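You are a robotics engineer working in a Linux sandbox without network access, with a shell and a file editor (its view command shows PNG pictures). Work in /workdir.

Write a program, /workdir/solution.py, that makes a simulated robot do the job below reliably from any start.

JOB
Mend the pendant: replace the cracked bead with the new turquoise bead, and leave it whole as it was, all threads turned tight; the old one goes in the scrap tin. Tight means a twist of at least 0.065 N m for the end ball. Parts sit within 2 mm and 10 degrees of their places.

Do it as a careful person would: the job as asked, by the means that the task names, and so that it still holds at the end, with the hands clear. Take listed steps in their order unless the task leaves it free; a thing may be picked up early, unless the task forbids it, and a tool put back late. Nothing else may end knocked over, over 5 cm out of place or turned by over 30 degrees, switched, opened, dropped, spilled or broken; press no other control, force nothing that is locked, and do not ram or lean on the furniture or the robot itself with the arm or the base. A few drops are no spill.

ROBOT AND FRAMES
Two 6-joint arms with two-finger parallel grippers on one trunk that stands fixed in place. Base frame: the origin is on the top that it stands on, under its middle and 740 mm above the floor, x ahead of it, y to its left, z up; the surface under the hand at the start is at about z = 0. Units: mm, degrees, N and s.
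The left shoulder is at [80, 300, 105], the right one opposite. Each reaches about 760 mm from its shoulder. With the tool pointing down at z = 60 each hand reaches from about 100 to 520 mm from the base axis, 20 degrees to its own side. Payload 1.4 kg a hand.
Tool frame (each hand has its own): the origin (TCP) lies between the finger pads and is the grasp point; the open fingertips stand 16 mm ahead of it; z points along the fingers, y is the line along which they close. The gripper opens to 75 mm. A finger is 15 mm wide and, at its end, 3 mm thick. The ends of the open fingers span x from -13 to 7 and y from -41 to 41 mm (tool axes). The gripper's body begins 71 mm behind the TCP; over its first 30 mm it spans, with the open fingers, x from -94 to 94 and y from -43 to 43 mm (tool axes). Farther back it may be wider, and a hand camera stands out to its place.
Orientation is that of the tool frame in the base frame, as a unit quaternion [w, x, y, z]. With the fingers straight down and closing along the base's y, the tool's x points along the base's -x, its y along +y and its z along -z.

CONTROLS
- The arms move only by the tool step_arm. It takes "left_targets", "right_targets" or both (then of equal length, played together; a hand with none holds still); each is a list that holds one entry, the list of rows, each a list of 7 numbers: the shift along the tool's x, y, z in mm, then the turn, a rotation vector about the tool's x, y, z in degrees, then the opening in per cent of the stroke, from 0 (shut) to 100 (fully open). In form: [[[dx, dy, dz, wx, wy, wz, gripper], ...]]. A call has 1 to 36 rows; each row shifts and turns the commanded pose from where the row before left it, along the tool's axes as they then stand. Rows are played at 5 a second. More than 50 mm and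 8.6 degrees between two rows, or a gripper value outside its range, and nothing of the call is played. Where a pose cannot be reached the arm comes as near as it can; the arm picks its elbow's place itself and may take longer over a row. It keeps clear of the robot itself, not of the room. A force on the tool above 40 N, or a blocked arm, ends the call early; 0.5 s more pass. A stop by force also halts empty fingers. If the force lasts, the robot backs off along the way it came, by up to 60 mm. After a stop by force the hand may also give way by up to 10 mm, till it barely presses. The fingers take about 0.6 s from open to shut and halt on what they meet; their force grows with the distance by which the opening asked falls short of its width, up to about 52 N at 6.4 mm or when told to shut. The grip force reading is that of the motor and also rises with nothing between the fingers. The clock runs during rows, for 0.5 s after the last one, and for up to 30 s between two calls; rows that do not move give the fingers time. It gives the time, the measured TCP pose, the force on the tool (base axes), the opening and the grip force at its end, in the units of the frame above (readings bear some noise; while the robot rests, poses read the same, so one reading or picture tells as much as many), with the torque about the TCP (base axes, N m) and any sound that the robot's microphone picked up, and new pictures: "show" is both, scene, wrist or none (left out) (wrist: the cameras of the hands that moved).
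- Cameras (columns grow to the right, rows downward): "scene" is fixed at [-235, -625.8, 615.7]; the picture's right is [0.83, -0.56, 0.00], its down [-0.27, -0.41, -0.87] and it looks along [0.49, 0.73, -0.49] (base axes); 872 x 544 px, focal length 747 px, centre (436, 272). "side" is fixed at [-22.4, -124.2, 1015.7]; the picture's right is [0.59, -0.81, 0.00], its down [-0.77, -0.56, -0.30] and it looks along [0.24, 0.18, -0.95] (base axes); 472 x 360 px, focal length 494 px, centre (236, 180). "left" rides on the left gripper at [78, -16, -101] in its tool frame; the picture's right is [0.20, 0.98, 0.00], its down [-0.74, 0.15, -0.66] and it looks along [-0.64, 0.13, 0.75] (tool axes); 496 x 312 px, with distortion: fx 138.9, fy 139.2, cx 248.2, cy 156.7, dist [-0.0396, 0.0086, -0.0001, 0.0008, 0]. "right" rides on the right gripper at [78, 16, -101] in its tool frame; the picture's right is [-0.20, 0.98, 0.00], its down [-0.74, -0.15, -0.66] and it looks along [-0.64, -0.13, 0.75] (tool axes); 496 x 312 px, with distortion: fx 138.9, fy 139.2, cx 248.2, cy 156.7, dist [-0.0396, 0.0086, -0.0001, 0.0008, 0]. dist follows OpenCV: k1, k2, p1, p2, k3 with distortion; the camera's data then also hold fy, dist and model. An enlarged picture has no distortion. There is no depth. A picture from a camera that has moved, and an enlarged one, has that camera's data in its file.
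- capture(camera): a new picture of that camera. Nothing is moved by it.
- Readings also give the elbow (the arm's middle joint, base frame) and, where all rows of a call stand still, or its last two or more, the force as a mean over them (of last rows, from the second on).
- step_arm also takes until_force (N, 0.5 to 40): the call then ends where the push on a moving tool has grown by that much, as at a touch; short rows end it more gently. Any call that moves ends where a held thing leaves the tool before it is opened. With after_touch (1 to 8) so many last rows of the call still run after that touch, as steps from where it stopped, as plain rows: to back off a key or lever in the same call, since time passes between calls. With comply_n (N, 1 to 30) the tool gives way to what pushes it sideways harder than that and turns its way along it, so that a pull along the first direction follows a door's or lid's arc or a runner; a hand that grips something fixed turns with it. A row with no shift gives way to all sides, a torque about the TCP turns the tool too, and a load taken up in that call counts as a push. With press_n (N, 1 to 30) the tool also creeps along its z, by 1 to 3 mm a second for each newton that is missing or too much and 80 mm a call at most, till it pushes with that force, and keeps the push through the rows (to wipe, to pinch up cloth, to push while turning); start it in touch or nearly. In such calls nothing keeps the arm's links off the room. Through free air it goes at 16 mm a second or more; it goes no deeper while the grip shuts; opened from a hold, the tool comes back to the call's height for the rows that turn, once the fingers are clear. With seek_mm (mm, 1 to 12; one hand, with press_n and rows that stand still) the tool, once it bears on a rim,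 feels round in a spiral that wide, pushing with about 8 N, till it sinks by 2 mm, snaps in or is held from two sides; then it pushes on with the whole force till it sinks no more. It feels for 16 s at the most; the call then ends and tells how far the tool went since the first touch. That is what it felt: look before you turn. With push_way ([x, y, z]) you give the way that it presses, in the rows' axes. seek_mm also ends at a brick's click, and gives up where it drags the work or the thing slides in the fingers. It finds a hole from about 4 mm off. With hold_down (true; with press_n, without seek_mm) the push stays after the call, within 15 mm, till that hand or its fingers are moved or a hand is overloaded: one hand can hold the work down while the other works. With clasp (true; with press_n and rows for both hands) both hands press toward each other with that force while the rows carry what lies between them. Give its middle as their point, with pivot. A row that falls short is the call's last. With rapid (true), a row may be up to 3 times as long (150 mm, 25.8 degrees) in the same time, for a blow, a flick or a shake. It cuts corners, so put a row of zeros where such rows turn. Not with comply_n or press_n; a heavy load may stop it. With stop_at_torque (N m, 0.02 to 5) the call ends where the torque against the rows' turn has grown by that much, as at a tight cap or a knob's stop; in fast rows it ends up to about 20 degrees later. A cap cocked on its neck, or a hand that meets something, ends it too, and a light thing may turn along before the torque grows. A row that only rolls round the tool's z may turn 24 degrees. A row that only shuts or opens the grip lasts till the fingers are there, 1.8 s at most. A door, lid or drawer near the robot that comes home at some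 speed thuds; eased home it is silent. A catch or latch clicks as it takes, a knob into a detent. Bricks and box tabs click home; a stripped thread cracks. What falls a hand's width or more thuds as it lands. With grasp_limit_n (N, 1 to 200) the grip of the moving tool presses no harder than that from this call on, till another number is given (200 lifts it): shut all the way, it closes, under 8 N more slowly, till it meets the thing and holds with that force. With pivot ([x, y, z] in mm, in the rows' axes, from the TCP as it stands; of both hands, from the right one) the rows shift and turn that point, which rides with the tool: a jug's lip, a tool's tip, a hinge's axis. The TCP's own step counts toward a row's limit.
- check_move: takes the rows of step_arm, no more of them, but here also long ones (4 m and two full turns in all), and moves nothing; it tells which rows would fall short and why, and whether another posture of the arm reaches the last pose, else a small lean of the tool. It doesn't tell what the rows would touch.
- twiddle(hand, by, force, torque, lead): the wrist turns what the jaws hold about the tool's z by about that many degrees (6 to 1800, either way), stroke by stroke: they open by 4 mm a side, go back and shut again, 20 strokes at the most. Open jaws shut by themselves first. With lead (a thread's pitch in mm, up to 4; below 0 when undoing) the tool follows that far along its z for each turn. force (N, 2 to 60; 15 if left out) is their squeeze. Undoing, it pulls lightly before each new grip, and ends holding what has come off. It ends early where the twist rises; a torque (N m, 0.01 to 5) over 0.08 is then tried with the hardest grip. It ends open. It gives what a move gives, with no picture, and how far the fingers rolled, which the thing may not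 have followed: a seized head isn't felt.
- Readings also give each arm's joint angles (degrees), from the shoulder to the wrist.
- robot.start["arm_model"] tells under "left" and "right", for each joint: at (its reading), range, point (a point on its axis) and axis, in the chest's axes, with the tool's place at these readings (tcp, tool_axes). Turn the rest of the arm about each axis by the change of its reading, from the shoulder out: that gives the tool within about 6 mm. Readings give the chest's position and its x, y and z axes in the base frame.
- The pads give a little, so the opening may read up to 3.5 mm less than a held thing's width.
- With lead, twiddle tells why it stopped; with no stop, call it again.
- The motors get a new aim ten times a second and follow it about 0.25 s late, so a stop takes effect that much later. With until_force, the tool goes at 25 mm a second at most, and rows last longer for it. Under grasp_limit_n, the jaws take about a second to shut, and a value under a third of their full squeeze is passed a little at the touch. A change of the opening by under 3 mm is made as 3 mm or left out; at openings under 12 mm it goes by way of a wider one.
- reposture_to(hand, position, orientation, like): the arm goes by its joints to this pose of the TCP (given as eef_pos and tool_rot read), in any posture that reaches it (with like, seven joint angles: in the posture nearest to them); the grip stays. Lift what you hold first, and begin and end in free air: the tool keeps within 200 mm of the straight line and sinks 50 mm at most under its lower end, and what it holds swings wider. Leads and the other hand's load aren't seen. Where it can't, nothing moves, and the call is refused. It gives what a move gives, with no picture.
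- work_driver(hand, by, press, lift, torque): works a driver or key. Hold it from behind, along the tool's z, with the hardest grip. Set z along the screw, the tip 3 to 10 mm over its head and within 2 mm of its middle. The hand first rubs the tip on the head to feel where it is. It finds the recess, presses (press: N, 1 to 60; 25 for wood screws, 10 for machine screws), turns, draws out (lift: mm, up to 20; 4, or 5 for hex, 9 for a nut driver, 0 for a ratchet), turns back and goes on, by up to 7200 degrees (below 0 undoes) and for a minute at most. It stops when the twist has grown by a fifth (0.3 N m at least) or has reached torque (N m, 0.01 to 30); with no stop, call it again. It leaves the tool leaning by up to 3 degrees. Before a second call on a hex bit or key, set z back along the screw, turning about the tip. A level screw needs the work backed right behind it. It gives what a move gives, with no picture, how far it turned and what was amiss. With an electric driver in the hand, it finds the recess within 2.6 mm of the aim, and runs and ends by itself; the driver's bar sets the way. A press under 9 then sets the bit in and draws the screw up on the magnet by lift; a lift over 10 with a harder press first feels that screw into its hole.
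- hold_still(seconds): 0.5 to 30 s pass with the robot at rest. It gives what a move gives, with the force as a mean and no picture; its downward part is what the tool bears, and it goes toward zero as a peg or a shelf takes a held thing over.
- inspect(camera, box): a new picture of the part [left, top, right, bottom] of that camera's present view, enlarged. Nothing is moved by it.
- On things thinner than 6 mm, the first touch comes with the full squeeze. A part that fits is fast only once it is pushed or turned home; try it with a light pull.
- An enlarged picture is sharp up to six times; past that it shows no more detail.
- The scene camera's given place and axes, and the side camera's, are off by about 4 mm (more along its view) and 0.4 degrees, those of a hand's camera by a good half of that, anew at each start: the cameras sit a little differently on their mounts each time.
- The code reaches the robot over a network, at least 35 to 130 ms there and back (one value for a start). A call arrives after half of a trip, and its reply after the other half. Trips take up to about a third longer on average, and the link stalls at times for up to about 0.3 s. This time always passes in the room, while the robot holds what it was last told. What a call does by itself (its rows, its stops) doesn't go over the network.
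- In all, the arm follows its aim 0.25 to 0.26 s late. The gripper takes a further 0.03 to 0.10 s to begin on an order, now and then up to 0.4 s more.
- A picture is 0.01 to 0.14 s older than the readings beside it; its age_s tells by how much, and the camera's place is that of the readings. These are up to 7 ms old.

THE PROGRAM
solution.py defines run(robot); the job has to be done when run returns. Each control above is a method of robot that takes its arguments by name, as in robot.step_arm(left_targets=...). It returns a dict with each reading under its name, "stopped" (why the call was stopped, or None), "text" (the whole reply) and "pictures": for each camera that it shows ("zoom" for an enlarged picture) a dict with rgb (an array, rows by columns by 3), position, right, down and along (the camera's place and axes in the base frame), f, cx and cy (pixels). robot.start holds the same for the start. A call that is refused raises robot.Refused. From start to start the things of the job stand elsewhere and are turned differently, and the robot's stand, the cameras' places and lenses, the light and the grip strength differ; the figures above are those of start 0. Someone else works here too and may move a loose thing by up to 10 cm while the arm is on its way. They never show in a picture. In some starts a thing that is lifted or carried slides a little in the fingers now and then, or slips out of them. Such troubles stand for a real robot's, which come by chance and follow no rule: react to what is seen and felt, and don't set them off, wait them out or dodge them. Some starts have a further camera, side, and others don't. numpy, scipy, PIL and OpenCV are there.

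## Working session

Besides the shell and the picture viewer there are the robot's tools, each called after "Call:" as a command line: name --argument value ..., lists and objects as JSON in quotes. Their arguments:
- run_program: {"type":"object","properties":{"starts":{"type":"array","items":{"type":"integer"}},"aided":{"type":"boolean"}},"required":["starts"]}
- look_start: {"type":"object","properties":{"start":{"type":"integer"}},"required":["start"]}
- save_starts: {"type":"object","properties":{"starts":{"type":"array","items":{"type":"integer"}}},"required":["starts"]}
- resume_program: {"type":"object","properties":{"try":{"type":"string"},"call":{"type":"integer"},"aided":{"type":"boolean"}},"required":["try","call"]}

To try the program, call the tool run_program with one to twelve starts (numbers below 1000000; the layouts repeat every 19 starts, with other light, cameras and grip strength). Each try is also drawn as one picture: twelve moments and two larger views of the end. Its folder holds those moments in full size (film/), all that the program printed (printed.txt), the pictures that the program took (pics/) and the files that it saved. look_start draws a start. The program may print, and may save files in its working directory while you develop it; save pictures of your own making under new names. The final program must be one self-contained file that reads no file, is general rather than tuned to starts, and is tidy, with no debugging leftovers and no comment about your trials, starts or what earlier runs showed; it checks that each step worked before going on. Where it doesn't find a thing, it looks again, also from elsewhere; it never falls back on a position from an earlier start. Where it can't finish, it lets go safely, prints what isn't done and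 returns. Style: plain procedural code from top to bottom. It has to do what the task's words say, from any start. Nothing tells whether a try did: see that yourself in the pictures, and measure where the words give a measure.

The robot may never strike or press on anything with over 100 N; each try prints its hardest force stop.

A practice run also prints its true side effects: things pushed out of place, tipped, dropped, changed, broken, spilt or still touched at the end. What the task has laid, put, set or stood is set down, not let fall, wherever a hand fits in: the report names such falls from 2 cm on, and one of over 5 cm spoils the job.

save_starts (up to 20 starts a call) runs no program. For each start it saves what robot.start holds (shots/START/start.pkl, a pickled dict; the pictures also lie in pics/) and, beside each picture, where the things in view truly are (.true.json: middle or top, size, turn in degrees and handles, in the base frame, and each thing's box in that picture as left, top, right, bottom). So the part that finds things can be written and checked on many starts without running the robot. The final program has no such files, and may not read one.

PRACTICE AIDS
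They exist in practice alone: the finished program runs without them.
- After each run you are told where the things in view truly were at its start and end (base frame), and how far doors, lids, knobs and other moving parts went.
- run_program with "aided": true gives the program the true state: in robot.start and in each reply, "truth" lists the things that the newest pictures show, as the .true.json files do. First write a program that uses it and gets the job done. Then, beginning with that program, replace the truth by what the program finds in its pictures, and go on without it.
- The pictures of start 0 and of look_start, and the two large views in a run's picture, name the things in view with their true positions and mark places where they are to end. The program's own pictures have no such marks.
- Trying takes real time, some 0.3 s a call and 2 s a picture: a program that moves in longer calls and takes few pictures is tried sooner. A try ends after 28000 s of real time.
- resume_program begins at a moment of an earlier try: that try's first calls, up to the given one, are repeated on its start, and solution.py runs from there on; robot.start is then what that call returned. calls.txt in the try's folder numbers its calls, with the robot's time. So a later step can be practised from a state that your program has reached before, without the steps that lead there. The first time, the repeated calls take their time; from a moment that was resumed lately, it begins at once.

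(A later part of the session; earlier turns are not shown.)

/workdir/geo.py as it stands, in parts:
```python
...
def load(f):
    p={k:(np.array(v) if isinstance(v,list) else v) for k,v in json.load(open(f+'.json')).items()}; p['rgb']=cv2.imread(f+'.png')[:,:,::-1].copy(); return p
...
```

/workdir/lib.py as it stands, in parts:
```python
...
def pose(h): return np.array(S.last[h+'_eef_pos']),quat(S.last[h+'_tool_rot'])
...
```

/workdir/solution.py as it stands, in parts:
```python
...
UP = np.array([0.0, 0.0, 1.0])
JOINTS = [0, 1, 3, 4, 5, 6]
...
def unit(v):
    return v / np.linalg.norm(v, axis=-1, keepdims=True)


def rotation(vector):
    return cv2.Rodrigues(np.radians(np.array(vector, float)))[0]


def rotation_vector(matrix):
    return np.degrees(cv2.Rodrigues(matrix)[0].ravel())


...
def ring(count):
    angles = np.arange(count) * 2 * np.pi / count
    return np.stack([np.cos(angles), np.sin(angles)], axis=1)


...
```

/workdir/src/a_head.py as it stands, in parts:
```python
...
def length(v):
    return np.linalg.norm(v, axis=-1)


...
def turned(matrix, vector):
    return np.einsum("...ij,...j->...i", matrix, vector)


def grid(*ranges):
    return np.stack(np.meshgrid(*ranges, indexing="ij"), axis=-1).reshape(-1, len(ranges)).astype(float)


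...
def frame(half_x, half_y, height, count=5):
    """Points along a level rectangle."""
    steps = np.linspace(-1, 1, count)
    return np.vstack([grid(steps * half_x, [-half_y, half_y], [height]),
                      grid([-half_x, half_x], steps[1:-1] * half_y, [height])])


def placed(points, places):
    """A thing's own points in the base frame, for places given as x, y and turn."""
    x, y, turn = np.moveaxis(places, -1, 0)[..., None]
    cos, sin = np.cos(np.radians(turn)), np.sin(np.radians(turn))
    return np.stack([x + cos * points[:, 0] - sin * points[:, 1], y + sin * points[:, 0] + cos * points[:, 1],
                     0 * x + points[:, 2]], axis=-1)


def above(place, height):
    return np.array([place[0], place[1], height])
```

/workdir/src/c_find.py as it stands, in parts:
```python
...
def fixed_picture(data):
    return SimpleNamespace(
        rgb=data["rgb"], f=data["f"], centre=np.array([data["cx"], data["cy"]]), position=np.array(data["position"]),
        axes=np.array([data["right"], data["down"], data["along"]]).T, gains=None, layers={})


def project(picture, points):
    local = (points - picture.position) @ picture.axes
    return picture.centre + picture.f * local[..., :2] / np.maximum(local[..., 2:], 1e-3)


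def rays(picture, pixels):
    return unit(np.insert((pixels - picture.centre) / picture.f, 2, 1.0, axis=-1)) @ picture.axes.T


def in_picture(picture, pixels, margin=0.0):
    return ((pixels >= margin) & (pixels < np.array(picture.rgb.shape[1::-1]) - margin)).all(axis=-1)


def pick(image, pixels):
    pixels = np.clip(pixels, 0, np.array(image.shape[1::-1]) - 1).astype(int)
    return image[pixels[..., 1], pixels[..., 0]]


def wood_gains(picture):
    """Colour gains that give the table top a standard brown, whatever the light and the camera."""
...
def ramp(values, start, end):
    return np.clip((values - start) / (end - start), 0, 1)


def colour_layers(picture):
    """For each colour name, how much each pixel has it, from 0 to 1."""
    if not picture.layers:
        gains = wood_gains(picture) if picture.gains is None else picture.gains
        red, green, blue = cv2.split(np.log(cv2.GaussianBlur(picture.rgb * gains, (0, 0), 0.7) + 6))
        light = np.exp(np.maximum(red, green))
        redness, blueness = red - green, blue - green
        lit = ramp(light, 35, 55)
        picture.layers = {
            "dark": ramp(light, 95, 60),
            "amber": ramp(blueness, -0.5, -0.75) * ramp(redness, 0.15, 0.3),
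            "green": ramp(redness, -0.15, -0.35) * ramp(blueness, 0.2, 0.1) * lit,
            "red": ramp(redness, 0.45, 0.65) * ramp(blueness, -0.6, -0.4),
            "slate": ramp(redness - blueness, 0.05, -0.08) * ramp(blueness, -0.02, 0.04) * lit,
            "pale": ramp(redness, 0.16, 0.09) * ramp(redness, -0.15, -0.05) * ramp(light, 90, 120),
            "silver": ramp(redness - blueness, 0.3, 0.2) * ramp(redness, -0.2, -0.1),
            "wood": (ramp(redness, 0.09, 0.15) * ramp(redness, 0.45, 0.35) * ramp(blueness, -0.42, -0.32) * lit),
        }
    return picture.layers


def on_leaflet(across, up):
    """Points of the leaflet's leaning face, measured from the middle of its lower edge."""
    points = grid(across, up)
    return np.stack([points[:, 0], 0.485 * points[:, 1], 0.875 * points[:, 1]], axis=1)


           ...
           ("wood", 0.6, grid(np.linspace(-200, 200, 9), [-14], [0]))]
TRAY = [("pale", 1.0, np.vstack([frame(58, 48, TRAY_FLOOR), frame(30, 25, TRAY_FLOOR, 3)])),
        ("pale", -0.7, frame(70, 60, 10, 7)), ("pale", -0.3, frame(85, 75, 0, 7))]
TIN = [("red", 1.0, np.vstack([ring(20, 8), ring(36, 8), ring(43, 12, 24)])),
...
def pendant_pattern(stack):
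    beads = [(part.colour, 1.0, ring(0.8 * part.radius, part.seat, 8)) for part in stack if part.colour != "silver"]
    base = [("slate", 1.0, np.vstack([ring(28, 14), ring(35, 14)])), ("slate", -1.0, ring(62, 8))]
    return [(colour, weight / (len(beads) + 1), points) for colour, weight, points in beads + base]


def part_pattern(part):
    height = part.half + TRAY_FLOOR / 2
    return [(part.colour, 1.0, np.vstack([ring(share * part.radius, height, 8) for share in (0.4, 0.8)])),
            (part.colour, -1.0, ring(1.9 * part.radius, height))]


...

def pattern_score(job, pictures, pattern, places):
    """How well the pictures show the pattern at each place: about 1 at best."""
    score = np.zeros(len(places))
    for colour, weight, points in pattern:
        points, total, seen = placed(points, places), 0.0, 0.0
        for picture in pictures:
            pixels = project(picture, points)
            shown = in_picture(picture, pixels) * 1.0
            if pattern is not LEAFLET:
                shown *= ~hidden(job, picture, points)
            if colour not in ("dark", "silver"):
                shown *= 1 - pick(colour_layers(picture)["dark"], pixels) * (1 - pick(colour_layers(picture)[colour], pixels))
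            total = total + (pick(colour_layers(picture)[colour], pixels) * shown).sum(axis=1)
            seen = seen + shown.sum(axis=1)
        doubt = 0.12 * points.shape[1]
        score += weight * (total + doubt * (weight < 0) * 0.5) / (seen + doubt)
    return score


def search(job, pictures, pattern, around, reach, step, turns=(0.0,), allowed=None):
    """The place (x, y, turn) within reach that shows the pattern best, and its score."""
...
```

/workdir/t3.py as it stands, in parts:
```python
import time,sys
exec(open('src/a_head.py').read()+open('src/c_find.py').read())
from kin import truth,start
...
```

```bash
cd /workdir && cat > src/b_arm.py <<'E'
# ---------------------------------------------------------------- the arm

def make_arm(robot, side):
    model = robot.start["arm_model"][side]
    chest = UP * robot.start["chest position"][2]
    sign = 1 if side == "right" else -1
    along = unit(np.array([-0.6432, -sign * 0.1330, 0.7541]))
    down = unit(np.cross(along, [-sign * 0.2026, 0.9793, 0.0]))
    arm = SimpleNamespace(
        robot=robot, side=side, at=np.array(model["at"])[JOINTS], limits=np.array(model["range"])[JOINTS],
        axes=unit(np.array(model["axis"])[JOINTS]), points=np.array(model["point"])[JOINTS] + chest,
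        tcp=model["tcp"] + chest, tool=Rotation.from_matrix(np.array(model["tool_axes"]).T).as_matrix(),
        lens=np.array([78.2, sign * 16.1, -100.2]), lens_axes=np.stack([np.cross(down, along), down, along], 1),
        offset=np.zeros(6), mount=np.zeros(6), play=np.full(6, 0.25), slack=np.zeros(6), opening=100.0,
        gains=None, sightings=[], tips=[])
    take_readings(arm, robot.start)
    return arm


def forward(arm, joints):
    """Tool position, tool axes and Jacobian at these joint angles (one set or many)."""
    steps = rotation(((joints - arm.at)[..., None] * arm.axes).reshape(-1, 3)).reshape(*joints.shape, 3, 3)
    turn, shift, axes, points = np.eye(3) + 0 * steps[..., 0, :, :], 0.0, [], []
    for k in range(6):
        axes.append(turn @ arm.axes[k])
        points.append(turn @ arm.points[k] + shift)
        turn = turn @ steps[..., k, :, :]
        shift = points[-1] - turn @ arm.points[k]
    position = turn @ arm.tcp + shift
    jacobian = np.concatenate([np.radians(np.cross(axes, position - np.array(points))), axes], axis=-1)
    return position, turn @ arm.tool, np.moveaxis(jacobian, 0, -1)


def inverse(arm, position, axes, joints):
    """True joint angles for a pose, and by how many degrees the joints' limits make the tool miss it."""
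    low, high = arm.limits.T + arm.offset + [[1.5], [-1.5]]
    weight = np.array([1.0, 1.0, 1.0, 0.3, 0.3, 0.3])
    joints = np.clip(joints, low, high)
    for _ in range(40):
        now, now_axes, jacobian = forward(arm, joints)
        error = np.r_[position - now, rotation_vector(axes @ now_axes.T)]
        free = np.ones(6)
        for _ in range(2):
            system = jacobian * weight[:, None] * free
            step = np.linalg.solve(system.T @ system + 1e-3 * np.eye(6), system.T @ (error * weight))
            free[((joints <= low) & (step < 0)) | ((joints >= high) & (step > 0))] = 0
        if np.abs(step).max() < 0.002:
            break
        joints = np.clip(joints + step * min(1.0, 15 / np.abs(step).max()), low, high)
    return joints, length(error)


def take_readings(arm, reply):
    """Keep the reply's readings; the rounded joint angles are sharpened by the tool's pose."""
    joints = np.array(reply[arm.side + "_joint angles"])[JOINTS]
    position, axes, jacobian = forward(arm, joints)
    turn = rotation_vector(Rotation.from_quat(np.roll(reply[arm.side + "_tool_rot"], -1)).as_matrix() @ axes.T)
    system = np.vstack([jacobian[:3] / 0.12, jacobian[3:] / 0.06, np.eye(6) / 0.04])
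    misfit = np.r_[(reply[arm.side + "_eef_pos"] - position) / 0.12, turn / 0.06, np.zeros(6)]
    arm.joints = joints + np.linalg.lstsq(system, misfit, rcond=None)[0]
    arm.gap = reply[arm.side + "_finger_gap"]
    arm.reply = reply


def tool_pose(arm):
    return forward(arm, arm.joints + arm.offset)[:2]


def bearing(arm, point):
    """The direction from the arm's foot to a point."""
    return np.degrees(np.arctan2(point[1] - arm.points[0][1], point[0] - arm.points[0][0]))


def hand_axes(arm, point, roll=0.0, lean=0.0):
    """Tool axes over a point: fingers down, leaning away from the arm's foot, rolled about themselves."""
    return (rotation(UP * bearing(arm, point)) @ rotation([0, -lean, 0]) @ np.diag([-1.0, 1.0, -1.0])
            @ rotation(UP * roll))


def play_rows(arm, rows, **options):
    reply = arm.robot.step_arm(**{arm.side + "_targets": [rows]}, **options)
    take_readings(arm, reply)
    return reply["stopped"]


def follow(arm, path, lead=1.0, **options):
    """Run through true joint angles, leading each joint by its friction.  Gives the reason for a stop."""
    joints = arm.joints + arm.offset
    for first in range(0, len(path), 36):
        aim, rows = joints - arm.offset + arm.slack, []
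        for target in path[first:first + 36]:
            step = target - joints
            slack = np.clip(arm.slack + lead * step * np.clip(np.abs(step) * 60, 0, 10), -arm.play, arm.play)
            arm.slack = np.where(step * (slack - arm.slack) > 0, slack, arm.slack)
            joints, last, aim = target, aim, target - arm.offset + arm.slack
            (start, end), (start_axes, end_axes), _ = forward(arm, np.array([last, aim]))
            rows.append([*((end - start) @ start_axes).tolist(),
                         *rotation_vector(start_axes.T @ end_axes).tolist(), arm.opening])
        stopped = play_rows(arm, rows, **options)
        if stopped:
            arm.slack = np.zeros(6)
            return stopped
    arm.slack = aim - arm.joints
    return None


def relax(arm):
    """Take back any push beyond what the joints' friction holds."""
    excess = arm.slack - np.clip(arm.slack, -arm.play, arm.play)
    (start, end), (start_axes, end_axes), _ = forward(arm, arm.joints + arm.slack - [0 * excess, excess])
    arm.slack = arm.slack - excess
    play_rows(arm, [[*((end - start) @ start_axes).tolist(), *rotation_vector(start_axes.T @ end_axes).tolist(),
                     arm.opening]])


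def eased(count):
    """Shares of a way for so many rows, starting and ending gently."""
    time = np.arange(1, count + 1) / count
    return time - 0.6 * np.sin(2 * np.pi * time) / (2 * np.pi)


def joint_path(arm, poses):
    joints, path = arm.joints + arm.offset, []
    for position, axes in poses:
        joints, _ = inverse(arm, position, axes, joints)
        path.append(joints)
    return path


def line_to(arm, position, axes, pace=12.0, **options):
    """Move in a straight line, by about `pace` mm a row."""
    start, start_axes = tool_pose(arm)
    turn = rotation_vector(axes @ start_axes.T)
    count = int(max(length(position - start) / pace, length(turn) / 4)) + 2
    poses = [(start + share * (position - start), rotation(turn * share) @ start_axes) for share in eased(count)]
    return follow(arm, joint_path(arm, poses), **options)


def settle_at(arm, position, axes, within=0.6):
    """Correct what friction has left.  The joints stick and slip, so it may take several tries."""
    for _ in range(14):
        miss = tool_pose(arm)[0] - position
        if length(miss * [1, 1, 0.7]) < within:
            break
        follow(arm, joint_path(arm, [(position, axes)]), lead=0.1 * (length(miss) > 1.0))
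    return length(tool_pose(arm)[0] - position)


def measure_friction(arm):
    """Rock every joint in free air: what it loses at a reversal is twice its play."""
    arm.play, arm.slack, lost = np.zeros(6), np.zeros(6), []
    rock = np.array([2.0, -2.0, 2.0, -2.0, 3.0, 4.0])
    for sign in (1, -1, 1, -1, 1, -1):
        before, arm.slack = arm.joints, np.zeros(6)
        follow(arm, [before + arm.offset + sign * rock * share for share in eased(5)])
        lost.append(np.abs(rock) - np.abs(arm.joints - before))
    arm.play = np.clip(0.45 * np.mean(lost[1:], axis=0), 0.05, 1.2)
    arm.slack = -np.sign(rock) * arm.play


def set_fingers(arm, gap, **options):
    arm.opening = float(np.clip(gap / 0.75, 0, 100))
    return play_rows(arm, [[0, 0, 0, 0, 0, 0, arm.opening]] * 2, **options)


E
cat > src/d_measure.py <<'E'
# ---------------------------------------------------------------- measuring with the hand camera

def lens_pose(arm, joints, offset, mount):
    position, axes, _ = forward(arm, joints + offset)
    return position + axes @ (arm.lens + mount[:3]), axes @ rotation(mount[3:]) @ arm.lens_axes


def place_picture(arm, picture):
    """Give a hand picture the camera's place as it is best known now."""
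    picture.position, picture.axes = lens_pose(arm, picture.joints, arm.offset, arm.mount)
    return picture


def hand_picture(arm, point=None, zoom=1.0):
    """The whole view, or an enlarged part round a point."""
    raw = arm.robot.start["pictures"][arm.side]
    size = np.array(raw["rgb"].shape[1::-1])
    box, corner = np.ceil(size / zoom), np.zeros(2)
    if point is not None:
        position, axes = lens_pose(arm, arm.joints, arm.offset, arm.mount)
        local = (point - position) @ axes
        slope = local[:2] / local[2]
        pixel = [raw["cx"], raw["cy"]] + raw["f"] * slope * (1 + raw["dist"][0] * (slope @ slope))
        corner = np.clip(np.round(pixel - box / 2), 0, size - box)
    reply = arm.robot.inspect(camera=arm.side, box=np.r_[corner, corner + box].astype(int).tolist())
    picture = fixed_picture(reply["pictures"]["zoom"])
    picture.joints, picture.gains = arm.joints, arm.gains
    return place_picture(arm, picture)


def behind_fingers(arm, picture, points):
    position, axes = tool_pose(arm)
    way = picture.position + (points - picture.position)[:, None] * np.linspace(0.3, 1.03, 150)[:, None]
    x, y, z = np.moveaxis((way - position) @ axes, -1, 0)
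    y = np.abs(y) - arm.gap / 2
    return ((z < 17.5) & (x < 8.5) & (y > -0.8) & (y < 4.5 + 0.3 * (16 - z))).any(axis=1)


def outlines(arm, picture, parts, centres, blocks):
    """The spheres' outline points that the camera sees freely, and for each the number of its part."""
    circle = ring(1.0, count=120)
    spheres = [(centre, part.radius) for centre, part in zip(centres, parts)] + list(blocks)
    points, numbers = [], []
    for number, (part, centre) in enumerate(zip(parts, centres)):
        sight = unit(centre - picture.position)
        across = unit(np.cross(sight, picture.axes[:, 1]))
        sine = part.radius / length(centre - picture.position)
        rim = centre + part.radius * (circle @ [across, np.cross(sight, across), sight] * np.sqrt(1 - sine ** 2)
                                      - sight * sine)
        free = (np.abs(rim[:, 2] - centre[2]) < part.half - 0.7) & ~behind_fingers(arm, picture, rim)
        for other, radius in spheres:
            if length(other - picture.position) < length(centre - picture.position):
                free &= length(np.cross(unit(rim - picture.position), other - picture.position)) > radius + 0.6
        free &= in_picture(picture, project(picture, rim), 8)
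        points.append(rim[free])
        numbers += [number] * free.sum()
    return np.vstack(points), np.array(numbers, int)


def nearest_edges(image, pixels, normals, reach):
    """The strongest colour edge along each normal, and its strength."""
    steps = np.arange(-reach, reach + 0.01, 0.25)
    profiles = 0
    for aside in (-1.5, 0, 1.5):
        where = pixels[:, None] + steps[:, None] * normals[:, None] + aside * normals[:, None, ::-1] * [1, -1] - 0.5
        profiles = profiles + cv2.remap(image, where.astype(np.float32), None, cv2.INTER_LINEAR,
                                        borderMode=cv2.BORDER_REPLICATE) / 3
    slopes = 4 * length(gaussian_filter1d(profiles, 2.5, axis=1, order=1, mode="nearest"))
    peak = np.argmax(slopes * np.exp(-0.8 * (steps / reach) ** 2), axis=1).clip(1, len(steps) - 2)
    before, at, after = (slopes[np.arange(len(peak)), peak + k] for k in (-1, 0, 1))
    shift = steps[peak] + 0.25 * np.clip((before - after) / (2 * np.minimum(before - 2 * at + after, -1e-6)), -1, 1)
    return pixels + shift[:, None] * normals, at


def best_shift(picture, parts, centres, points, numbers, spread):
    """The shift, within the spread across and along the line of sight, that lays the outlines on edges."""
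    image = cv2.GaussianBlur(picture.rgb.astype(np.float32), (0, 0), 1.5)
    slope = (cv2.Sobel(image, -1, 1, 0) + 1j * cv2.Sobel(image, -1, 0, 1)) / 8
    grain = (slope ** 2).sum(axis=2)
    grain /= np.abs(grain) + 4
    sight = unit(centres.mean(axis=0) - picture.position)
    across = unit(np.cross(sight, picture.axes[:, 1]))
    span = np.arange(-spread[0], spread[0] + 0.1, 0.35)
    shifts = grid(span, span, np.arange(-spread[1], spread[1] + 0.1, 4.0)) @ [across, np.cross(sight, across), sight]
    normals = unit(project(picture, points) - project(picture, centres[numbers])) @ [1, 1j]
    scores = (pick(grain, project(picture, points[::2] + shifts[:, None])) * np.conj(normals[::2]) ** 2).real.mean(1)
    inner = (0.75 * points + 0.25 * centres[numbers])
    for number in set(numbers):
        tint = pick(colour_layers(picture)[parts[number].colour],
                    project(picture, inner[numbers == number][::4] + shifts[:, None]))
        scores += 0.4 * tint.mean(axis=1) * np.mean(numbers == number)
    return shifts[np.argmax(scores)]


def measure(arm, parts, middle, spread=(4.0, 4.0), blocks=(), picture=None):
    """Fit the outlines of one part, or of parts on the pin, whose mean centre is near `middle`.

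    Gives that centre, the parts' axis and how much of the outlines lies on edges; None where they aren't there.
    """
    heights = np.array([part.seat for part in parts])
    heights, axis = (heights - heights.mean())[:, None], UP
    radii = np.array([part.radius for part in parts])
    picture = picture or hand_picture(arm, middle, 6.0 if spread[0] < 5 else 4.5)
    points, numbers = outlines(arm, picture, parts, middle + heights * axis, blocks)
    if len(points) < 25:
        return None
    middle = middle + best_shift(picture, parts, middle + heights * axis, points, numbers, spread)
    image = cv2.GaussianBlur(picture.rgb.astype(np.float32), (0, 0), 0.7)
    for reach in (1.5 if len(parts) > 2 else 0.8, 0.8, 0.6, 0.4, 0.4):
        points, numbers = outlines(arm, picture, parts, middle + heights * axis, blocks)
        if len(points) < 25:
            return None
        pixels = project(picture, points)
        normals = unit(pixels - project(picture, middle + heights[numbers] * axis))
        edges, strength = nearest_edges(image, pixels, normals,
                                        max(2.0, reach * picture.f / length(middle - picture.position)))
        sights, trust = rays(picture, edges), np.minimum(strength / 6, 1)

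        def gaps(x):
            centres = x[:3] + heights[numbers] * unit(np.r_[x[3:], 1.0])
            return length(np.cross(sights, centres - picture.position)) - radii[numbers]

        x = least_squares(lambda x: np.r_[gaps(x) * trust, x[3:] * (0.3 if len(parts) > 2 else 30)],
                          np.r_[middle, axis[:2] / axis[2]], loss="cauchy", f_scale=reach / 6).x
        middle, axis = x[:3], unit(np.r_[x[3:], 1.0])
    inner = project(picture, 0.7 * points + 0.3 * (middle + heights[numbers] * axis))
    tint = np.mean([pick(colour_layers(picture)[parts[number].colour], pixel) for number, pixel in zip(numbers, inner)])
    match = np.mean((np.abs(gaps(x)) < 0.13) & (strength > 1.5))
    DEBUG(picture, parts, points, edges, match, tint)
    if match < 0.45 or tint < 0.3:
        return None
    return SimpleNamespace(middle=middle, axis=axis, match=match, picture=picture, count=len(points))


def find_fingertips(arm, pictures):
    """Where the camera sees the open fingers' tips.  They are dark in every picture; the background isn't."""
    picture = place_picture(arm, pictures[-1])
    light = np.max([cv2.GaussianBlur(each.rgb.mean(axis=2), (0, 0), 1) for each in pictures], axis=0)
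    position, axes, _ = forward(arm, picture.joints + arm.offset)
    for side in (-1, 1):
        tip = np.array([5.5, side * 39.6, 16.0])
        left, top = np.maximum(project(picture, position + axes @ tip).astype(int) - 35, 0)
        patch = light[top:top + 80, left:left + 70]
        dark = patch < (np.percentile(patch, 8) + np.median(patch[:15])) / 2
        count, labels = cv2.connectedComponents(dark.astype(np.uint8))
        rows, columns = np.nonzero(labels == 1 + np.argmax(np.bincount(labels[-1], minlength=count + 1)[1:]))
        columns = columns[rows < rows.min(initial=80) + 5]
        if 30 < len(columns) < 90 and rows.min() > 0:
            pixel = np.array([left + columns.mean() + 0.5, top + rows.min()])
            arm.tips.append((tip, rays(picture, pixel) @ picture.axes))


def calibrate(job, arm):
    """Fit the joints' offsets, the camera's mount and the things' places to all that the hand has seen."""
    sightings = arm.sightings[:6] + arm.sightings[6:][-24:]
    marks = sorted({each.mark for each in sightings})
    which = [marks.index(each.mark) for each in sightings]
    joints, seen, axes, heights, depth_error, axis_error = (
        np.array([getattr(each, name) for each in sightings])
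        for name in ("joints", "seen", "axis", "height", "depth_error", "axis_error"))
    tools = forward(arm, joints)[0]
    side_error = 0.4 + 0.003 * length(tools - tools[-1])
    side_error[-1] = 0.15

    def misfit(x):
        lenses, lens_axes = lens_pose(arm, joints, x[:6], x[6:12])
        miss = turned(lens_axes.swapaxes(1, 2), np.c_[x[12:].reshape(-1, 2)[which], heights] - lenses) - seen
        depth = (miss * unit(seen)).sum(axis=1, keepdims=True)
        lens, turn = arm.lens + x[6:9], rotation(x[9:12]) @ arm.lens_axes
        return np.concatenate(
            [((miss - depth * unit(seen)) / side_error[:, None]).ravel(), depth[:, 0] / depth_error,
             (np.degrees(turned(lens_axes, axes)[:, :2]) / axis_error[:, None]).ravel(),
             *[np.cross(turn @ sight, tip - lens) / 0.15 for tip, sight in arm.tips],
             x[:6] / 3.0, x[6:9] / 1.5, x[9:12] / 0.3, (x[12:14] - job.first_sight) / 12.0 * (marks[0] == 0)])

    places = np.array([job.marks[mark] for mark in marks])
    x = least_squares(misfit, np.r_[arm.offset, arm.mount, places.ravel()], loss="soft_l1", f_scale=2.0).x
    arm.offset, arm.mount = x[:6], x[6:12]
    for mark, place in zip(marks, x[12:].reshape(-1, 2)):
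        job.marks[mark] = place


def note_sighting(job, arm, mark, parts, fit, height):
    """Calibrate anew with one more view of a thing whose centre is at a known height."""
    picture = fit.picture
    seen = (fit.middle - picture.position) @ picture.axes
    size = sum(part.radius for part in parts if part.colour != "silver") + 4.0
    arm.sightings.append(SimpleNamespace(
        mark=mark, joints=picture.joints, seen=seen, axis=fit.axis @ picture.axes, height=height,
        depth_error=0.8 + (length(seen) / 150) ** 2 * 200 / size ** 2, axis_error=0.8 if len(parts) > 3 else 1e3))
    calibrate(job, arm)


E
cat > src/e_plan.py <<'E'
# ---------------------------------------------------------------- keeping clear of things

TRAVEL_HEIGHT = 172.0


def rod(start, end, radius):
    """A rod as a row of spheres: x, y, z and radius."""
    count = int(length(np.subtract(end, start)) / 12) + 2
    return np.c_[np.linspace(start, end, count), np.full(count, radius)]


def obstacles(job, arm):
    other = job.arms["left" if arm.side == "right" else "right"]
    other_tool, other_axes = tool_pose(other)
    spheres = [rod([0, 0, 0], [0, 0, 60], 48), rod([0, 0, 60], [-90, 0, 400], 28),
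               rod(other_tool, other_tool - 250 * other_axes[:, 2], 100)]
    for each in job.arms.values():
        spheres.append(rod(above(each.points[0], 0), above(each.points[0], 105), 52))
    spheres.append(rod(above(other.points[0], 105), other.reply[other.side + "_elbow"], 45))
    pendant = job.marks[job.pendant]
    spheres += [rod(above(pendant, 50), above(pendant, 122), 12), rod(above(pendant, 20), above(pendant, 30), 30),
                np.c_[above(pendant, 0) + ring(48, 5, 24), np.full(24, 10)]]
    for place, points in ((job.leaflet, on_leaflet(np.arange(-210, 211, 14), np.arange(0, 304, 15))),
                          (job.tray, frame(68, 58, 11, 30)), (job.tin, frame(44, 44, 16, 20))):
        if place is not None:
            spheres.append(np.c_[placed(points, place), np.full(len(points), 2.0)])
    return np.vstack(spheres)


def clearance(spheres, position, axes, gap):
    """The hand's least distance from the obstacles.  It is taken as boxes: fingertips, fingers, body, wrist."""
    low = np.array([[-14, -gap / 2 - 4, 6], [-35, -gap / 2 - 10, -20], [-75, -48, -71], [-94, -48, -135],
                    [-94, -50, -300]])
    high = np.array([[7, gap / 2 + 4, 16], [7, gap / 2 + 10, 6], [5, 48, -20], [100, 48, -71], [5, 50, -135]])
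    local = ((spheres[:, :3] - position) @ axes)[:, None]
    return (length(np.maximum(np.maximum(low - local, local - high), 0)) - spheres[:, 3:]).min()


def reach_miss(arm, position, axes):
    first_guess = np.array([bearing(arm, position), 30.0, 60.0, 70.0, 90.0, 0.0])
    first_guess[0] = arm.at[0] + first_guess[0] - bearing(arm, arm.tcp)
    first_guess[1:] = arm.at[1:]
    return inverse(arm, position, axes, first_guess)[1]


def choose_grip(job, arm, point, depth, gap, most_lean=35.0):
    """The roll and lean with which the hand best gets at a point from above, and how much room it has there."""
    spheres, best = obstacles(job, arm), (np.inf, 0.0, 0.0, -1.0)
    for lean in np.arange(0.0, most_lean + 1, 5.0):
        for roll in np.arange(-90.0, 91.0, 15.0):
            axes = hand_axes(arm, point, roll, lean)
            position = point - depth * axes[:, 2]
            room = min(clearance(spheres, position + UP * rise, axes, gap) + rise / 8 for rise in (0, 30, 60))
            cost = 2 * lean + 0.1 * abs(roll) + 40 * np.exp(-room / 10) + 200 * (room < 2)
            if cost < best[0] and max(reach_miss(arm, position + UP * rise, axes) for rise in (-4, 35)) < 0.5:
                best = (cost, roll, lean, room)
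    return best[1:]


def travel(job, arm, position, roll=0.0, lean=0.0):
    """Go to a pose by the simplest way that is clear: straight, over the top, or drawn in toward the foot."""
    start, start_axes = tool_pose(arm)
    local = hand_axes(arm, start).T @ start_axes
    here = np.r_[start, np.degrees(np.arctan2(local[1, 0], local[1, 1])), np.degrees(np.arcsin(-local[0, 2]))]
    here[3] = here[3] if abs(here[3]) < 150 else 0.0
    there = np.r_[position, roll, lean]
    high = [np.r_[end[:2], max(end[2], TRAVEL_HEIGHT), end[3:]] for end in (here, there)]
    routes = [[here, np.r_[there[:2], max(here[2], there[2]), there[3:]], there] if here[2] > there[2] else
              [here, np.r_[here[:2], there[2], here[3:]], there], [here, *high, there]]
    for radius, swing in grid([260, 200], [0, -12, 12]):
        angle = np.radians(bearing(arm, start) + swing)
        inner = np.r_[arm.points[0][:2] + radius * np.array([np.cos(angle), np.sin(angle)]), TRAVEL_HEIGHT, here[3], 0]
        routes.append([here, inner, high[1], there])
    spheres, choices = obstacles(job, arm), []
    for route in routes:
        steps = []
        for first, second in zip(route, route[1:]):
            count = int(np.ceil(max(length(second[:3] - first[:3]) / 16, np.abs(second - first)[3:].max() / 3.5)))
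            steps += [first + share * (second - first) for share in eased(count + 1)] if count else []
        poses = [(step[:3], hand_axes(arm, step, *step[3:])) for step in steps or [there]]
        rooms = np.array([clearance(spheres, *pose, arm.gap) for pose in [(start, start_axes)] + poses])
        wanted = np.minimum(min(rooms[0], 40.0), rooms[-1]) if job.calibrated else min(rooms[0], 45.0, rooms[-1])
        choices.append((min(rooms.min() - min(wanted, 14.0 if job.calibrated else 45.0) + 2, 0.0), poses))
    poses = max(choices, key=lambda choice: choice[0])[1]
    return follow(arm, joint_path(arm, poses))


E
cat > exp.py <<'E'
import pickle
np.set_printoptions(precision=2,suppress=True,linewidth=200)
DBG=[0]
def DEBUG(picture,parts,points,edges,match,tint):
    im=picture.rgb.copy()
    for u in edges: cv2.circle(im,(int(u[0]),int(u[1])),1,(255,0,0),-1)
    cv2.putText(im,f'{DBG[0]} {parts[-1].name} m{match:.2f} t{tint:.2f} n{len(points)}',(4,300),0,.6,(255,255,0),2)
    cv2.imwrite(f'fit{DBG[0]:03d}.png',im[:,:,::-1]); DBG[0]+=1
def run(robot):
    arms={s:make_arm(robot,s) for s in ('left','right')}
    job=SimpleNamespace(arms=arms,leaflet=None,tray=None,tin=None,marks={},pendant=0,calibrated=False,stack=[ONYX,SPACER,CRACKED,AMBER,BALL])
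    pics=[fixed_picture(robot.start['pictures'][c]) for c in ('scene','side') if c in robot.start['pictures']]
    pe,s=search(job,pics[:1],pendant_pattern(job.stack),np.array([300,0.]),450,5); job.marks[0]=job.first_sight=pe[:2]
    job.leaflet,s=search(job,pics,LEAFLET,np.array([350,0.]),400,16,np.arange(0,360,6.),lambda p:(placed(np.array([[0,-1.,0]]),p*[0,0,1])[:,0,:2]*unit(pe[:2]-p[:,:2])).sum(1)>.3)
    arm=arms['left' if pe[1]>0 else 'right']
    T={t['name']:t for t in robot.start['truth'] if 'centre' in t}
    out=unit(above(pe-arm.points[0][:2].tolist().__add__([0]),0))
    print(travel(job,arm,above(pe,172)-out*45))
    measure_friction(arm); print('play',arm.play)
    w=hand_picture(arm); print(w.f,w.centre); arm.gains=wood_gains(w); W=[w]
    pl,s=search(job,[w],pendant_pattern(job.stack),pe,60,2); print('near',pl,s); job.marks[0]=pl[:2]
    h=np.mean([p.seat for p in job.stack]); F=[]
    for k,(back,roll,z) in enumerate([(45,0,172),(10,0,165),(0,-95,160),(0,0,160),(0,95,160),(0,45,150),(0,-45,150),(0,0,145)]):
        if k: travel(job,arm,above(job.marks[0],z)-out*back,roll)
        fit=measure(arm,job.stack,above(job.marks[0],h),(6,16) if k<3 else (4,4))
        if fit is None: print('none'); continue
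        d=fit.middle-above(job.marks[0],h)
        if k<5:
            p,A=tool_pose(arm); keep=arm.mount; arm.mount=keep*0; F.append(hand_picture(arm,p+A@[5.5,0,16],4.5)); arm.mount=keep
            if k: W.append(hand_picture(arm))
        if k==4: find_fingertips(arm,F)
        note_sighting(job,arm,0,job.stack,fit,h); job.calibrated=k>3
        print(k,d,np.degrees(fit.axis[:2]),round(fit.match,2),job.marks[0]-T['end ball']['centre'][:2],arm.offset,arm.mount,len(arm.tips))
    W=[place_picture(arm,w) for w in W]; o=[]
    pickle.dump((W,T,job.leaflet),open('wide.pkl','wb'))
    pe,s=search(job,W,TIN,np.array([300,0.]),450,12); o+=['tin',pe[:2]-T['scrap tin']['centre'][:2],round(s,2)]
    pe,s=search(job,W,part_pattern(NEW),np.array([300,0.]),450,6); o+=['bead',pe[:2]-T['turquoise bead']['centre'][:2],round(s,2)]
    pe,s=search(job,W,TRAY,np.array([300,0.]),450,14,np.arange(0,180,15.)); o+=['tray',pe[:2]-T['bead tray']['centre'][:2],int((pe[2]-T['bead tray']['yaw']+90)%180-90),round(s,2)]
    print(*o)
E
sed -i 's/out=unit(above(pe-arm.points\[0\]\[:2\].tolist().__add__(\[0\]),0))/out=unit(above(pe[:2]-arm.points[0][:2],0))/' exp.py
cat > build.sh <<'E'
cat src/[a-e]_*.py $@ > solution.py; python -c "import solution"
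E
sh build.sh exp.py; python -c "
from solution import *
import pickle
s=pickle.load(open('shots/0/start.pkl','rb'))
r=SimpleNamespace(start=s); a=make_arm(r,'left'); print(a.at,a.limits,a.points,a.axes,a.tcp,a.joints); print(tool_pose(a))
print(inverse(a,np.array([200,100,100.]),hand_axes(a,[200,100],30,10),a.joints))
"
```

```text
[ 0.4  25.31 75.78 80.52 89.71  0.58] [[-148.  173.]
 [ -88.  118.]
 [   2.  175.]
 [ -88.   88.]
 [   2.  178.]
 [-118.  118.]] [[ 60.  300.   64.1]
 [ 80.  299.8 105. ]
 [192.9 299.  343.7]
 [444.8 297.3 355.5]
 [482.2 297.1 280.4]
 [441.7 297.2 246.2]] [[ 0.    0.   -1.  ]
 [ 0.01  1.    0.  ]
 [ 0.01  1.    0.  ]
 [ 0.01  1.    0.  ]
 [ 1.   -0.01 -0.03]
 [ 0.03  0.    1.  ]] [394.1 296.4 116.5] [ 0.38 25.29 75.79 80.51 89.69  0.6 ]
(array([394.1 , 296.47, 116.57]), array([[-1.  , -0.  , -0.03],
       [-0.  ,  1.  , -0.01],
       [ 0.03, -0.01, -1.  ]]))
(array([ 59.98,  -6.56, 115.79,  60.8 ,  90.86, -25.1 ]), np.float64(0.0005641019065918833))
```

```bash
cd /workdir && python - <<'E'
s=open('src/e_plan.py').read()
a=s.index("    first_guess = np.array([bearing"); b=s.index("def choose_grip")
s=s[:a]+'''    swing = (bearing(arm, position) - bearing(arm, arm.tcp)) * arm.axes[0][2]
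    return inverse(arm, position, axes, arm.at + np.eye(6)[0] * swing)[1]


'''+s[b:]
open('src/e_plan.py','w').write(s)
E
sh build.sh exp.py
cat > fm.py <<'E'
import sys,glob,cv2,numpy as np,os
# usage: fm.py rundir cols crop(0/1) lo-hi ...   montage of fitNNN.png
d=sys.argv[1]; d=sorted(glob.glob('runs/*'))[-1] if d=='last' else sorted(glob.glob(f'runs/{d}*'))[-1]
cols=int(sys.argv[2]); s=float(sys.argv[3]); fs=[]
for a in sys.argv[4:]:
    lo,hi=(map(int,a.split('-')) if '-' in a else (int(a),int(a)))
    fs+=[f for n in range(lo,hi+1) for f in glob.glob(f'{d}/fit{n:03d}.png')]
ims=[cv2.resize(cv2.imread(f),(int(496*s),int(312*s)),interpolation=cv2.INTER_AREA if s<1 else cv2.INTER_CUBIC) for f in fs]
while len(ims)%cols: ims.append(ims[0]*0)
cv2.imwrite('tmp/a.png',np.vstack([np.hstack(ims[k:k+cols]) for k in range(0,len(ims),cols)]))
E
```

```text
(no output)
```

Call:
run_program --starts '[3,4]' --aided true

```text
start 3: the program ran to its end; ended at 56 s after 32 calls; force stops 0; side effects: none; picture: runs/012_start3/film.png
truly, at the start (base frame, mm): pendant clamp middle [173.0, -44.0, 63.0], turned -88.0 degrees; onyx bead middle [173.0, -44.0, 66.0], turned -88.0 degrees; spacer bead middle [173.0, -44.0, 79.0], turned -88.0 degrees; turquoise bead middle [188.0, 163.0, 16.0], turned -21.0 degrees; amber bead middle [173.0, -44.0, 112.0], turned -88.0 degrees; end ball middle [173.0, -44.0, 126.0], turned -88.0 degrees; cracked bead middle [173.0, -44.0, 94.0], turned -88.0 degrees; scrap tin top [200.0, -163.0, 4.0], turned -97.0 degrees; scrap tin middle [200.0, -163.0, 9.0], turned -97.0 degrees; bead tray middle [216.0, 143.0, 7.0], turned -94.0 degrees; leaflet middle [411.0, 15.0, 133.0], turned -89.0 degrees
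truly, at the end (base frame, mm): pendant clamp middle [173.0, -44.0, 63.0], turned -88.0 degrees; onyx bead middle [173.0, -44.0, 66.0], turned -88.0 degrees; spacer bead middle [173.0, -44.0, 79.0], turned -88.0 degrees; turquoise bead middle [188.0, 163.0, 16.0], turned -21.0 degrees; amber bead middle [173.0, -44.0, 112.0], turned -88.0 degrees; end ball middle [173.0, -44.0, 126.0], turned -88.0 degrees; cracked bead middle [173.0, -44.0, 94.0], turned -88.0 degrees; scrap tin top [200.0, -163.0, 4.0], turned -97.0 degrees; scrap tin middle [200.0, -163.0, 9.0], turned -97.0 degrees; bead tray middle [216.0, 143.0, 7.0], turned -94.0 degrees; leaflet middle [411.0, 15.0, 133.0], turned -89.0 degrees
None
play [0.24 0.41 0.4  0.26 0.29 0.38]
133.8 [249.1 156.4]
near [185.25 -45.     0.  ] 0.4913873844071117
0 [-1.68 -3.29  5.9 ] [-1.78  0.05] 0.57 [2.21 0.12] [ 0.58  0.75  0.48 -0.56 -1.57 -0.02] [-0.01  0.03  0.06 -0.01  0.   -0.  ] 0
1 [0.28 0.48 0.58] [-0.   -0.11] 0.67 [4.44 4.62] [ 0.64  1.79 -0.59 -0.5  -1.46  0.05] [ 0.1   0.01 -0.01 -0.02 -0.02  0.  ] 0
2 [-4.17  4.88 -0.25] [0.65 0.15] 0.51 [1.84 1.71] [ 0.28  0.93  0.26 -0.72 -1.21  0.51] [ 0.71  2.8   0.07 -0.24  0.11 -0.17] 0
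3 [-0.71  0.26 -0.02] [0.14 0.08] 0.83 [1.52 1.1 ] [ 0.27  0.69  0.55 -0.76 -1.2  -0.56] [ 0.44  3.    0.01 -0.25  0.08 -0.19] 0
4 [ 1.58  0.39 -1.56] [-0.14  0.31] 0.81 [1.82 2.16] [ 0.22  0.84  0.52 -0.87 -1.48  0.26] [ 1.55  1.69 -1.11 -0.24 -0.15 -0.17] 2
5 [-1.77  0.22  0.56] [-0.42 -0.17] 0.85 [1.16 3.16] [-0.09  1.13  0.18 -0.73 -2.   -0.21] [ 1.39  1.79 -1.03 -0.2  -0.11 -0.16] 2
6 [-0.09 -0.39  1.34] [ 1.05 -0.34] 0.76 [0.9  1.81] [ 0.01  0.81  0.71 -0.97 -1.82 -0.14] [ 1.48  1.81 -1.25 -0.19 -0.09 -0.17] 2
7 [ 0.19 -0.83  0.16] [ 0.43 -0.37] 0.87 [1.03 1.11] [ 0.12  0.84  0.59 -0.78 -1.62  0.23] [ 1.34  1.84 -1.03 -0.18 -0.09 -0.16] 2
tin [2.5 2.5] 0.73 bead [0.25 2.  ] 0.71 tray [152.  30.] -82 0.84

start 4: the program ran to its end; ended at 55 s after 32 calls; force stops 0; side effects: none; picture: runs/012_start4/film.png
truly, at the start (base frame, mm): pendant clamp middle [435.0, 160.0, 63.0], turned 141.0 degrees; onyx bead middle [435.0, 160.0, 66.0], turned 141.0 degrees; spacer bead middle [435.0, 160.0, 79.0], turned 141.0 degrees; turquoise bead middle [582.0, 50.0, 16.0], turned -84.0 degrees; amber bead middle [435.0, 160.0, 112.0], turned 141.0 degrees; end ball middle [435.0, 160.0, 126.0], turned 141.0 degrees; cracked bead middle [435.0, 160.0, 94.0], turned 141.0 degrees; scrap tin top [292.0, 59.0, 4.0], turned 152.0 degrees; leaflet middle [345.0, -162.0, 133.0], turned -177.0 degrees; scrap tin middle [292.0, 59.0, 9.0], turned 152.0 degrees; bead tray middle [587.0, 48.0, 7.0], turned -171.0 degrees
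truly, at the end (base frame, mm): pendant clamp middle [435.0, 160.0, 63.0], turned 141.0 degrees; onyx bead middle [435.0, 160.0, 66.0], turned 141.0 degrees; spacer bead middle [435.0, 160.0, 79.0], turned 141.0 degrees; turquoise bead middle [582.0, 50.0, 16.0], turned -84.0 degrees; amber bead middle [435.0, 160.0, 112.0], turned 141.0 degrees; end ball middle [435.0, 160.0, 126.0], turned 141.0 degrees; cracked bead middle [435.0, 160.0, 94.0], turned 141.0 degrees; scrap tin top [292.0, 59.0, 4.0], turned 152.0 degrees; leaflet middle [345.0, -162.0, 133.0], turned -177.0 degrees; scrap tin middle [292.0, 59.0, 9.0], turned 152.0 degrees; bead tray middle [587.0, 48.0, 7.0], turned -171.0 degrees
None
play [0.2  0.58 0.21 0.12 0.41 0.29]
133.8 [249.1 156.4]
near [437.5  156.12   0.  ] 0.44926020828853663
0 [ 3.43 -1.47 -2.42] [1.26 2.19] 0.48 [ 7.26 -2.83] [ 1.01 -0.32  0.   -0.03  2.25 -0.31] [ 0.02 -0.04  0.   -0.02 -0.    0.01] 0
1 [-3.48  0.89  3.55] [-1.23  0.75] 0.55 [ 1.91 -0.74] [ 1.02 -0.51  0.76  0.02  2.34 -0.42] [-0.04 -0.09  0.02 -0.02  0.01  0.01] 0
2 [-3.89  2.78  2.48] [-0.64 -0.07] 0.62 [-0.98  0.36] [ 1.02 -0.14  0.44  0.14  2.56 -0.19] [ 2.29 -0.56 -0.09  0.03  0.16  0.03] 0
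3 [-1.51 -1.72  0.94] [-0.6   0.29] 0.81 [-2.6   0.55] [ 0.84 -0.07  0.41  0.31  2.25 -2.7 ] [ 2.56 -1.09 -0.06  0.11  0.16  0.09] 0
4 [ 0.94 -1.16  1.07] [-0.16  0.75] 0.86 [-5.09  1.36] [ 0.84 -0.92  1.76 -0.16  2.36 -1.02] [ 3.22 -0.57 -0.08  0.18  0.01  0.03] 2
5 [-0.31  1.86  0.59] [-0.24  0.82] 0.84 [-3.91  1.59] [ 1.09 -0.45  0.88  0.31  2.75 -0.88] [ 3.   -0.63  0.22  0.16 -0.   -0.  ] 2
6 [-0.04 -0.16 -0.1 ] [-0.32 -0.06] 0.69 [-4.67  1.54] [ 0.96 -0.62  1.23  0.17  2.54 -0.89] [ 3.07 -0.67  0.08  0.15  0.01  0.  ] 2
7 [-1.13 -0.77  1.04] [-0.61  0.24] 0.74 [-5.46  1.55] [ 0.86 -0.65  1.31  0.24  2.35 -1.48] [ 3.08 -0.54  0.09  0.19  0.01  0.03] 2
tin [-7.  -0.5] 0.7 bead [-4.5  -1.25] 0.93 tray [-241.75 -170.75] 84 0.81
```

```bash
cd /workdir && python fm.py 012_start3 4 .9 0-7 && cp tmp/a.png tmp/b.png && python - <<'E'
import pickle,cv2,numpy as np
from solution import *
W,T,L=pickle.load(open('runs/012_start3/wide.pkl','rb'))
a=cv2.imread('tmp/b.png')[:,:,::-1]
r1=np.hstack([cv2.resize(w.rgb,(446,280)) for w in W[1:5]])
r2=np.hstack([cv2.resize((np.dstack([colour_layers(w)[c] for c in ('wood','pale','slate')])*255).astype(np.uint8),(446,280)) for w in W[1:5]])
cv2.imwrite('tmp/a.png',np.vstack([a,r1,r2])[:,:,::-1])
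E
```

```text
(no output)
```

View /workdir/tmp/a.png

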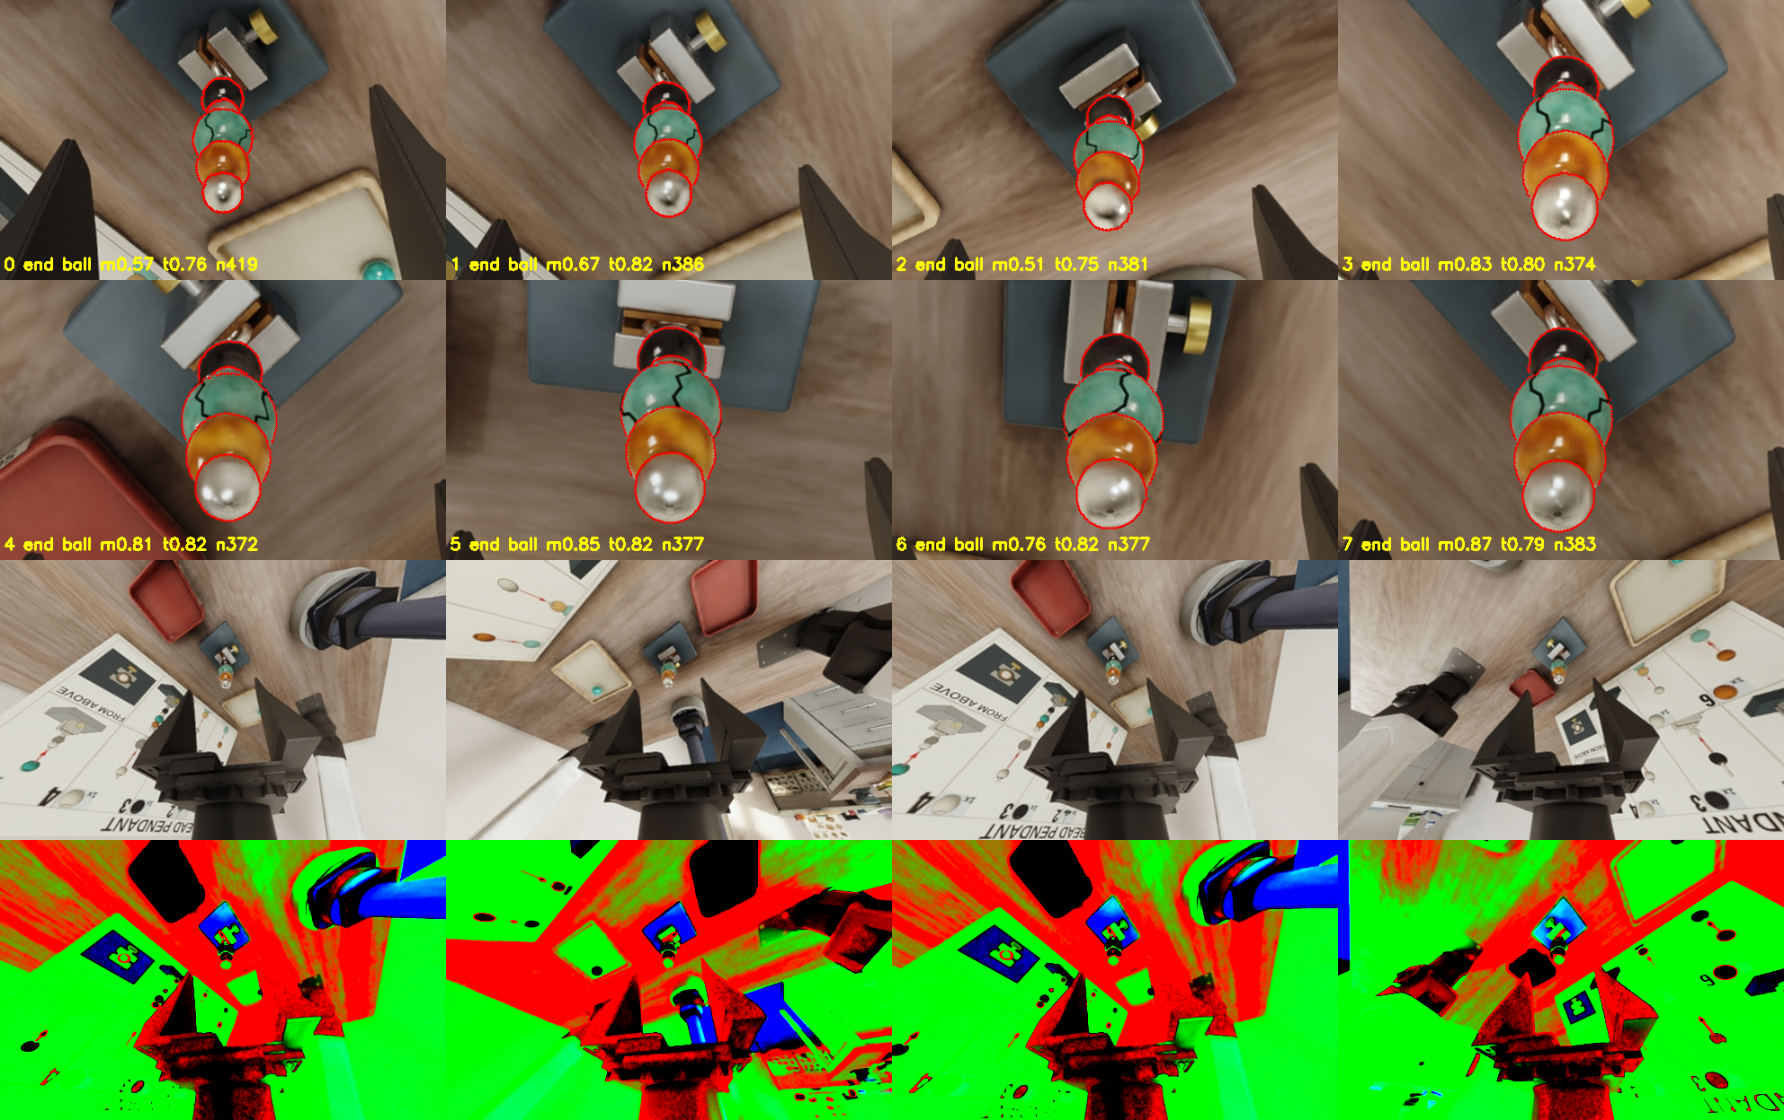

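```bash
cd /workdir && python - <<'E'
s=open('src/c_find.py').read()
s=s.replace('''            "silver":''','''            "tan": ramp(redness + blueness, -0.02, -0.08) * ramp(redness, -0.15, -0.05) * ramp(light, 70, 100),
            "silver":''')
s=s.replace('''TRAY = [("pale", 1.0, np.vstack([frame(58, 48, TRAY_FLOOR), frame(30, 25, TRAY_FLOOR, 3)])),
        ("pale", -0.7, frame(70, 60, 10, 7)), ("pale", -0.3, frame(85, 75, 0, 7))]''','''TRAY = [("tan", 1.0, np.vstack([frame(66, 56, 11, 7), frame(55, 45, TRAY_FLOOR), frame(30, 25, TRAY_FLOOR, 3)])),
        ("tan", -1.0, np.vstack([frame(75, 65, 7, 7), frame(88, 78, 0)]))]''')
open('src/c_find.py','w').write(s)
s=open('exp.py').read()
s=s.replace("        fit=measure(arm,job.stack,above(job.marks[0],h),(6,16) if k<3 else (4,4))","        q=arm.joints; take_readings(arm,robot.hold_still(seconds=.6)); dq=arm.joints-q\n        fit=measure(arm,job.stack,above(job.marks[0],h),(6,16) if k<1 else (4,4))")
s=s.replace("job.marks[0]-T['end ball']['centre'][:2],arm.offset,arm.mount,len(arm.tips))","job.marks[0]-T['end ball']['centre'][:2],'dq',dq)")
s=s.replace("(0,0,145)]","(0,0,145),(0,-95,145),(0,-30,145),(0,30,145),(0,95,145),(0,30,145),(0,-30,145)]")
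s=s.replace("    W=[place","    arm.robot=None; pickle.dump((arm,job.marks,job.first_sight),open('arm.pkl','wb'))\n    W=[place")
open('exp.py','w').write(s)
E
sh build.sh exp.py
```

```text
(no output)
```

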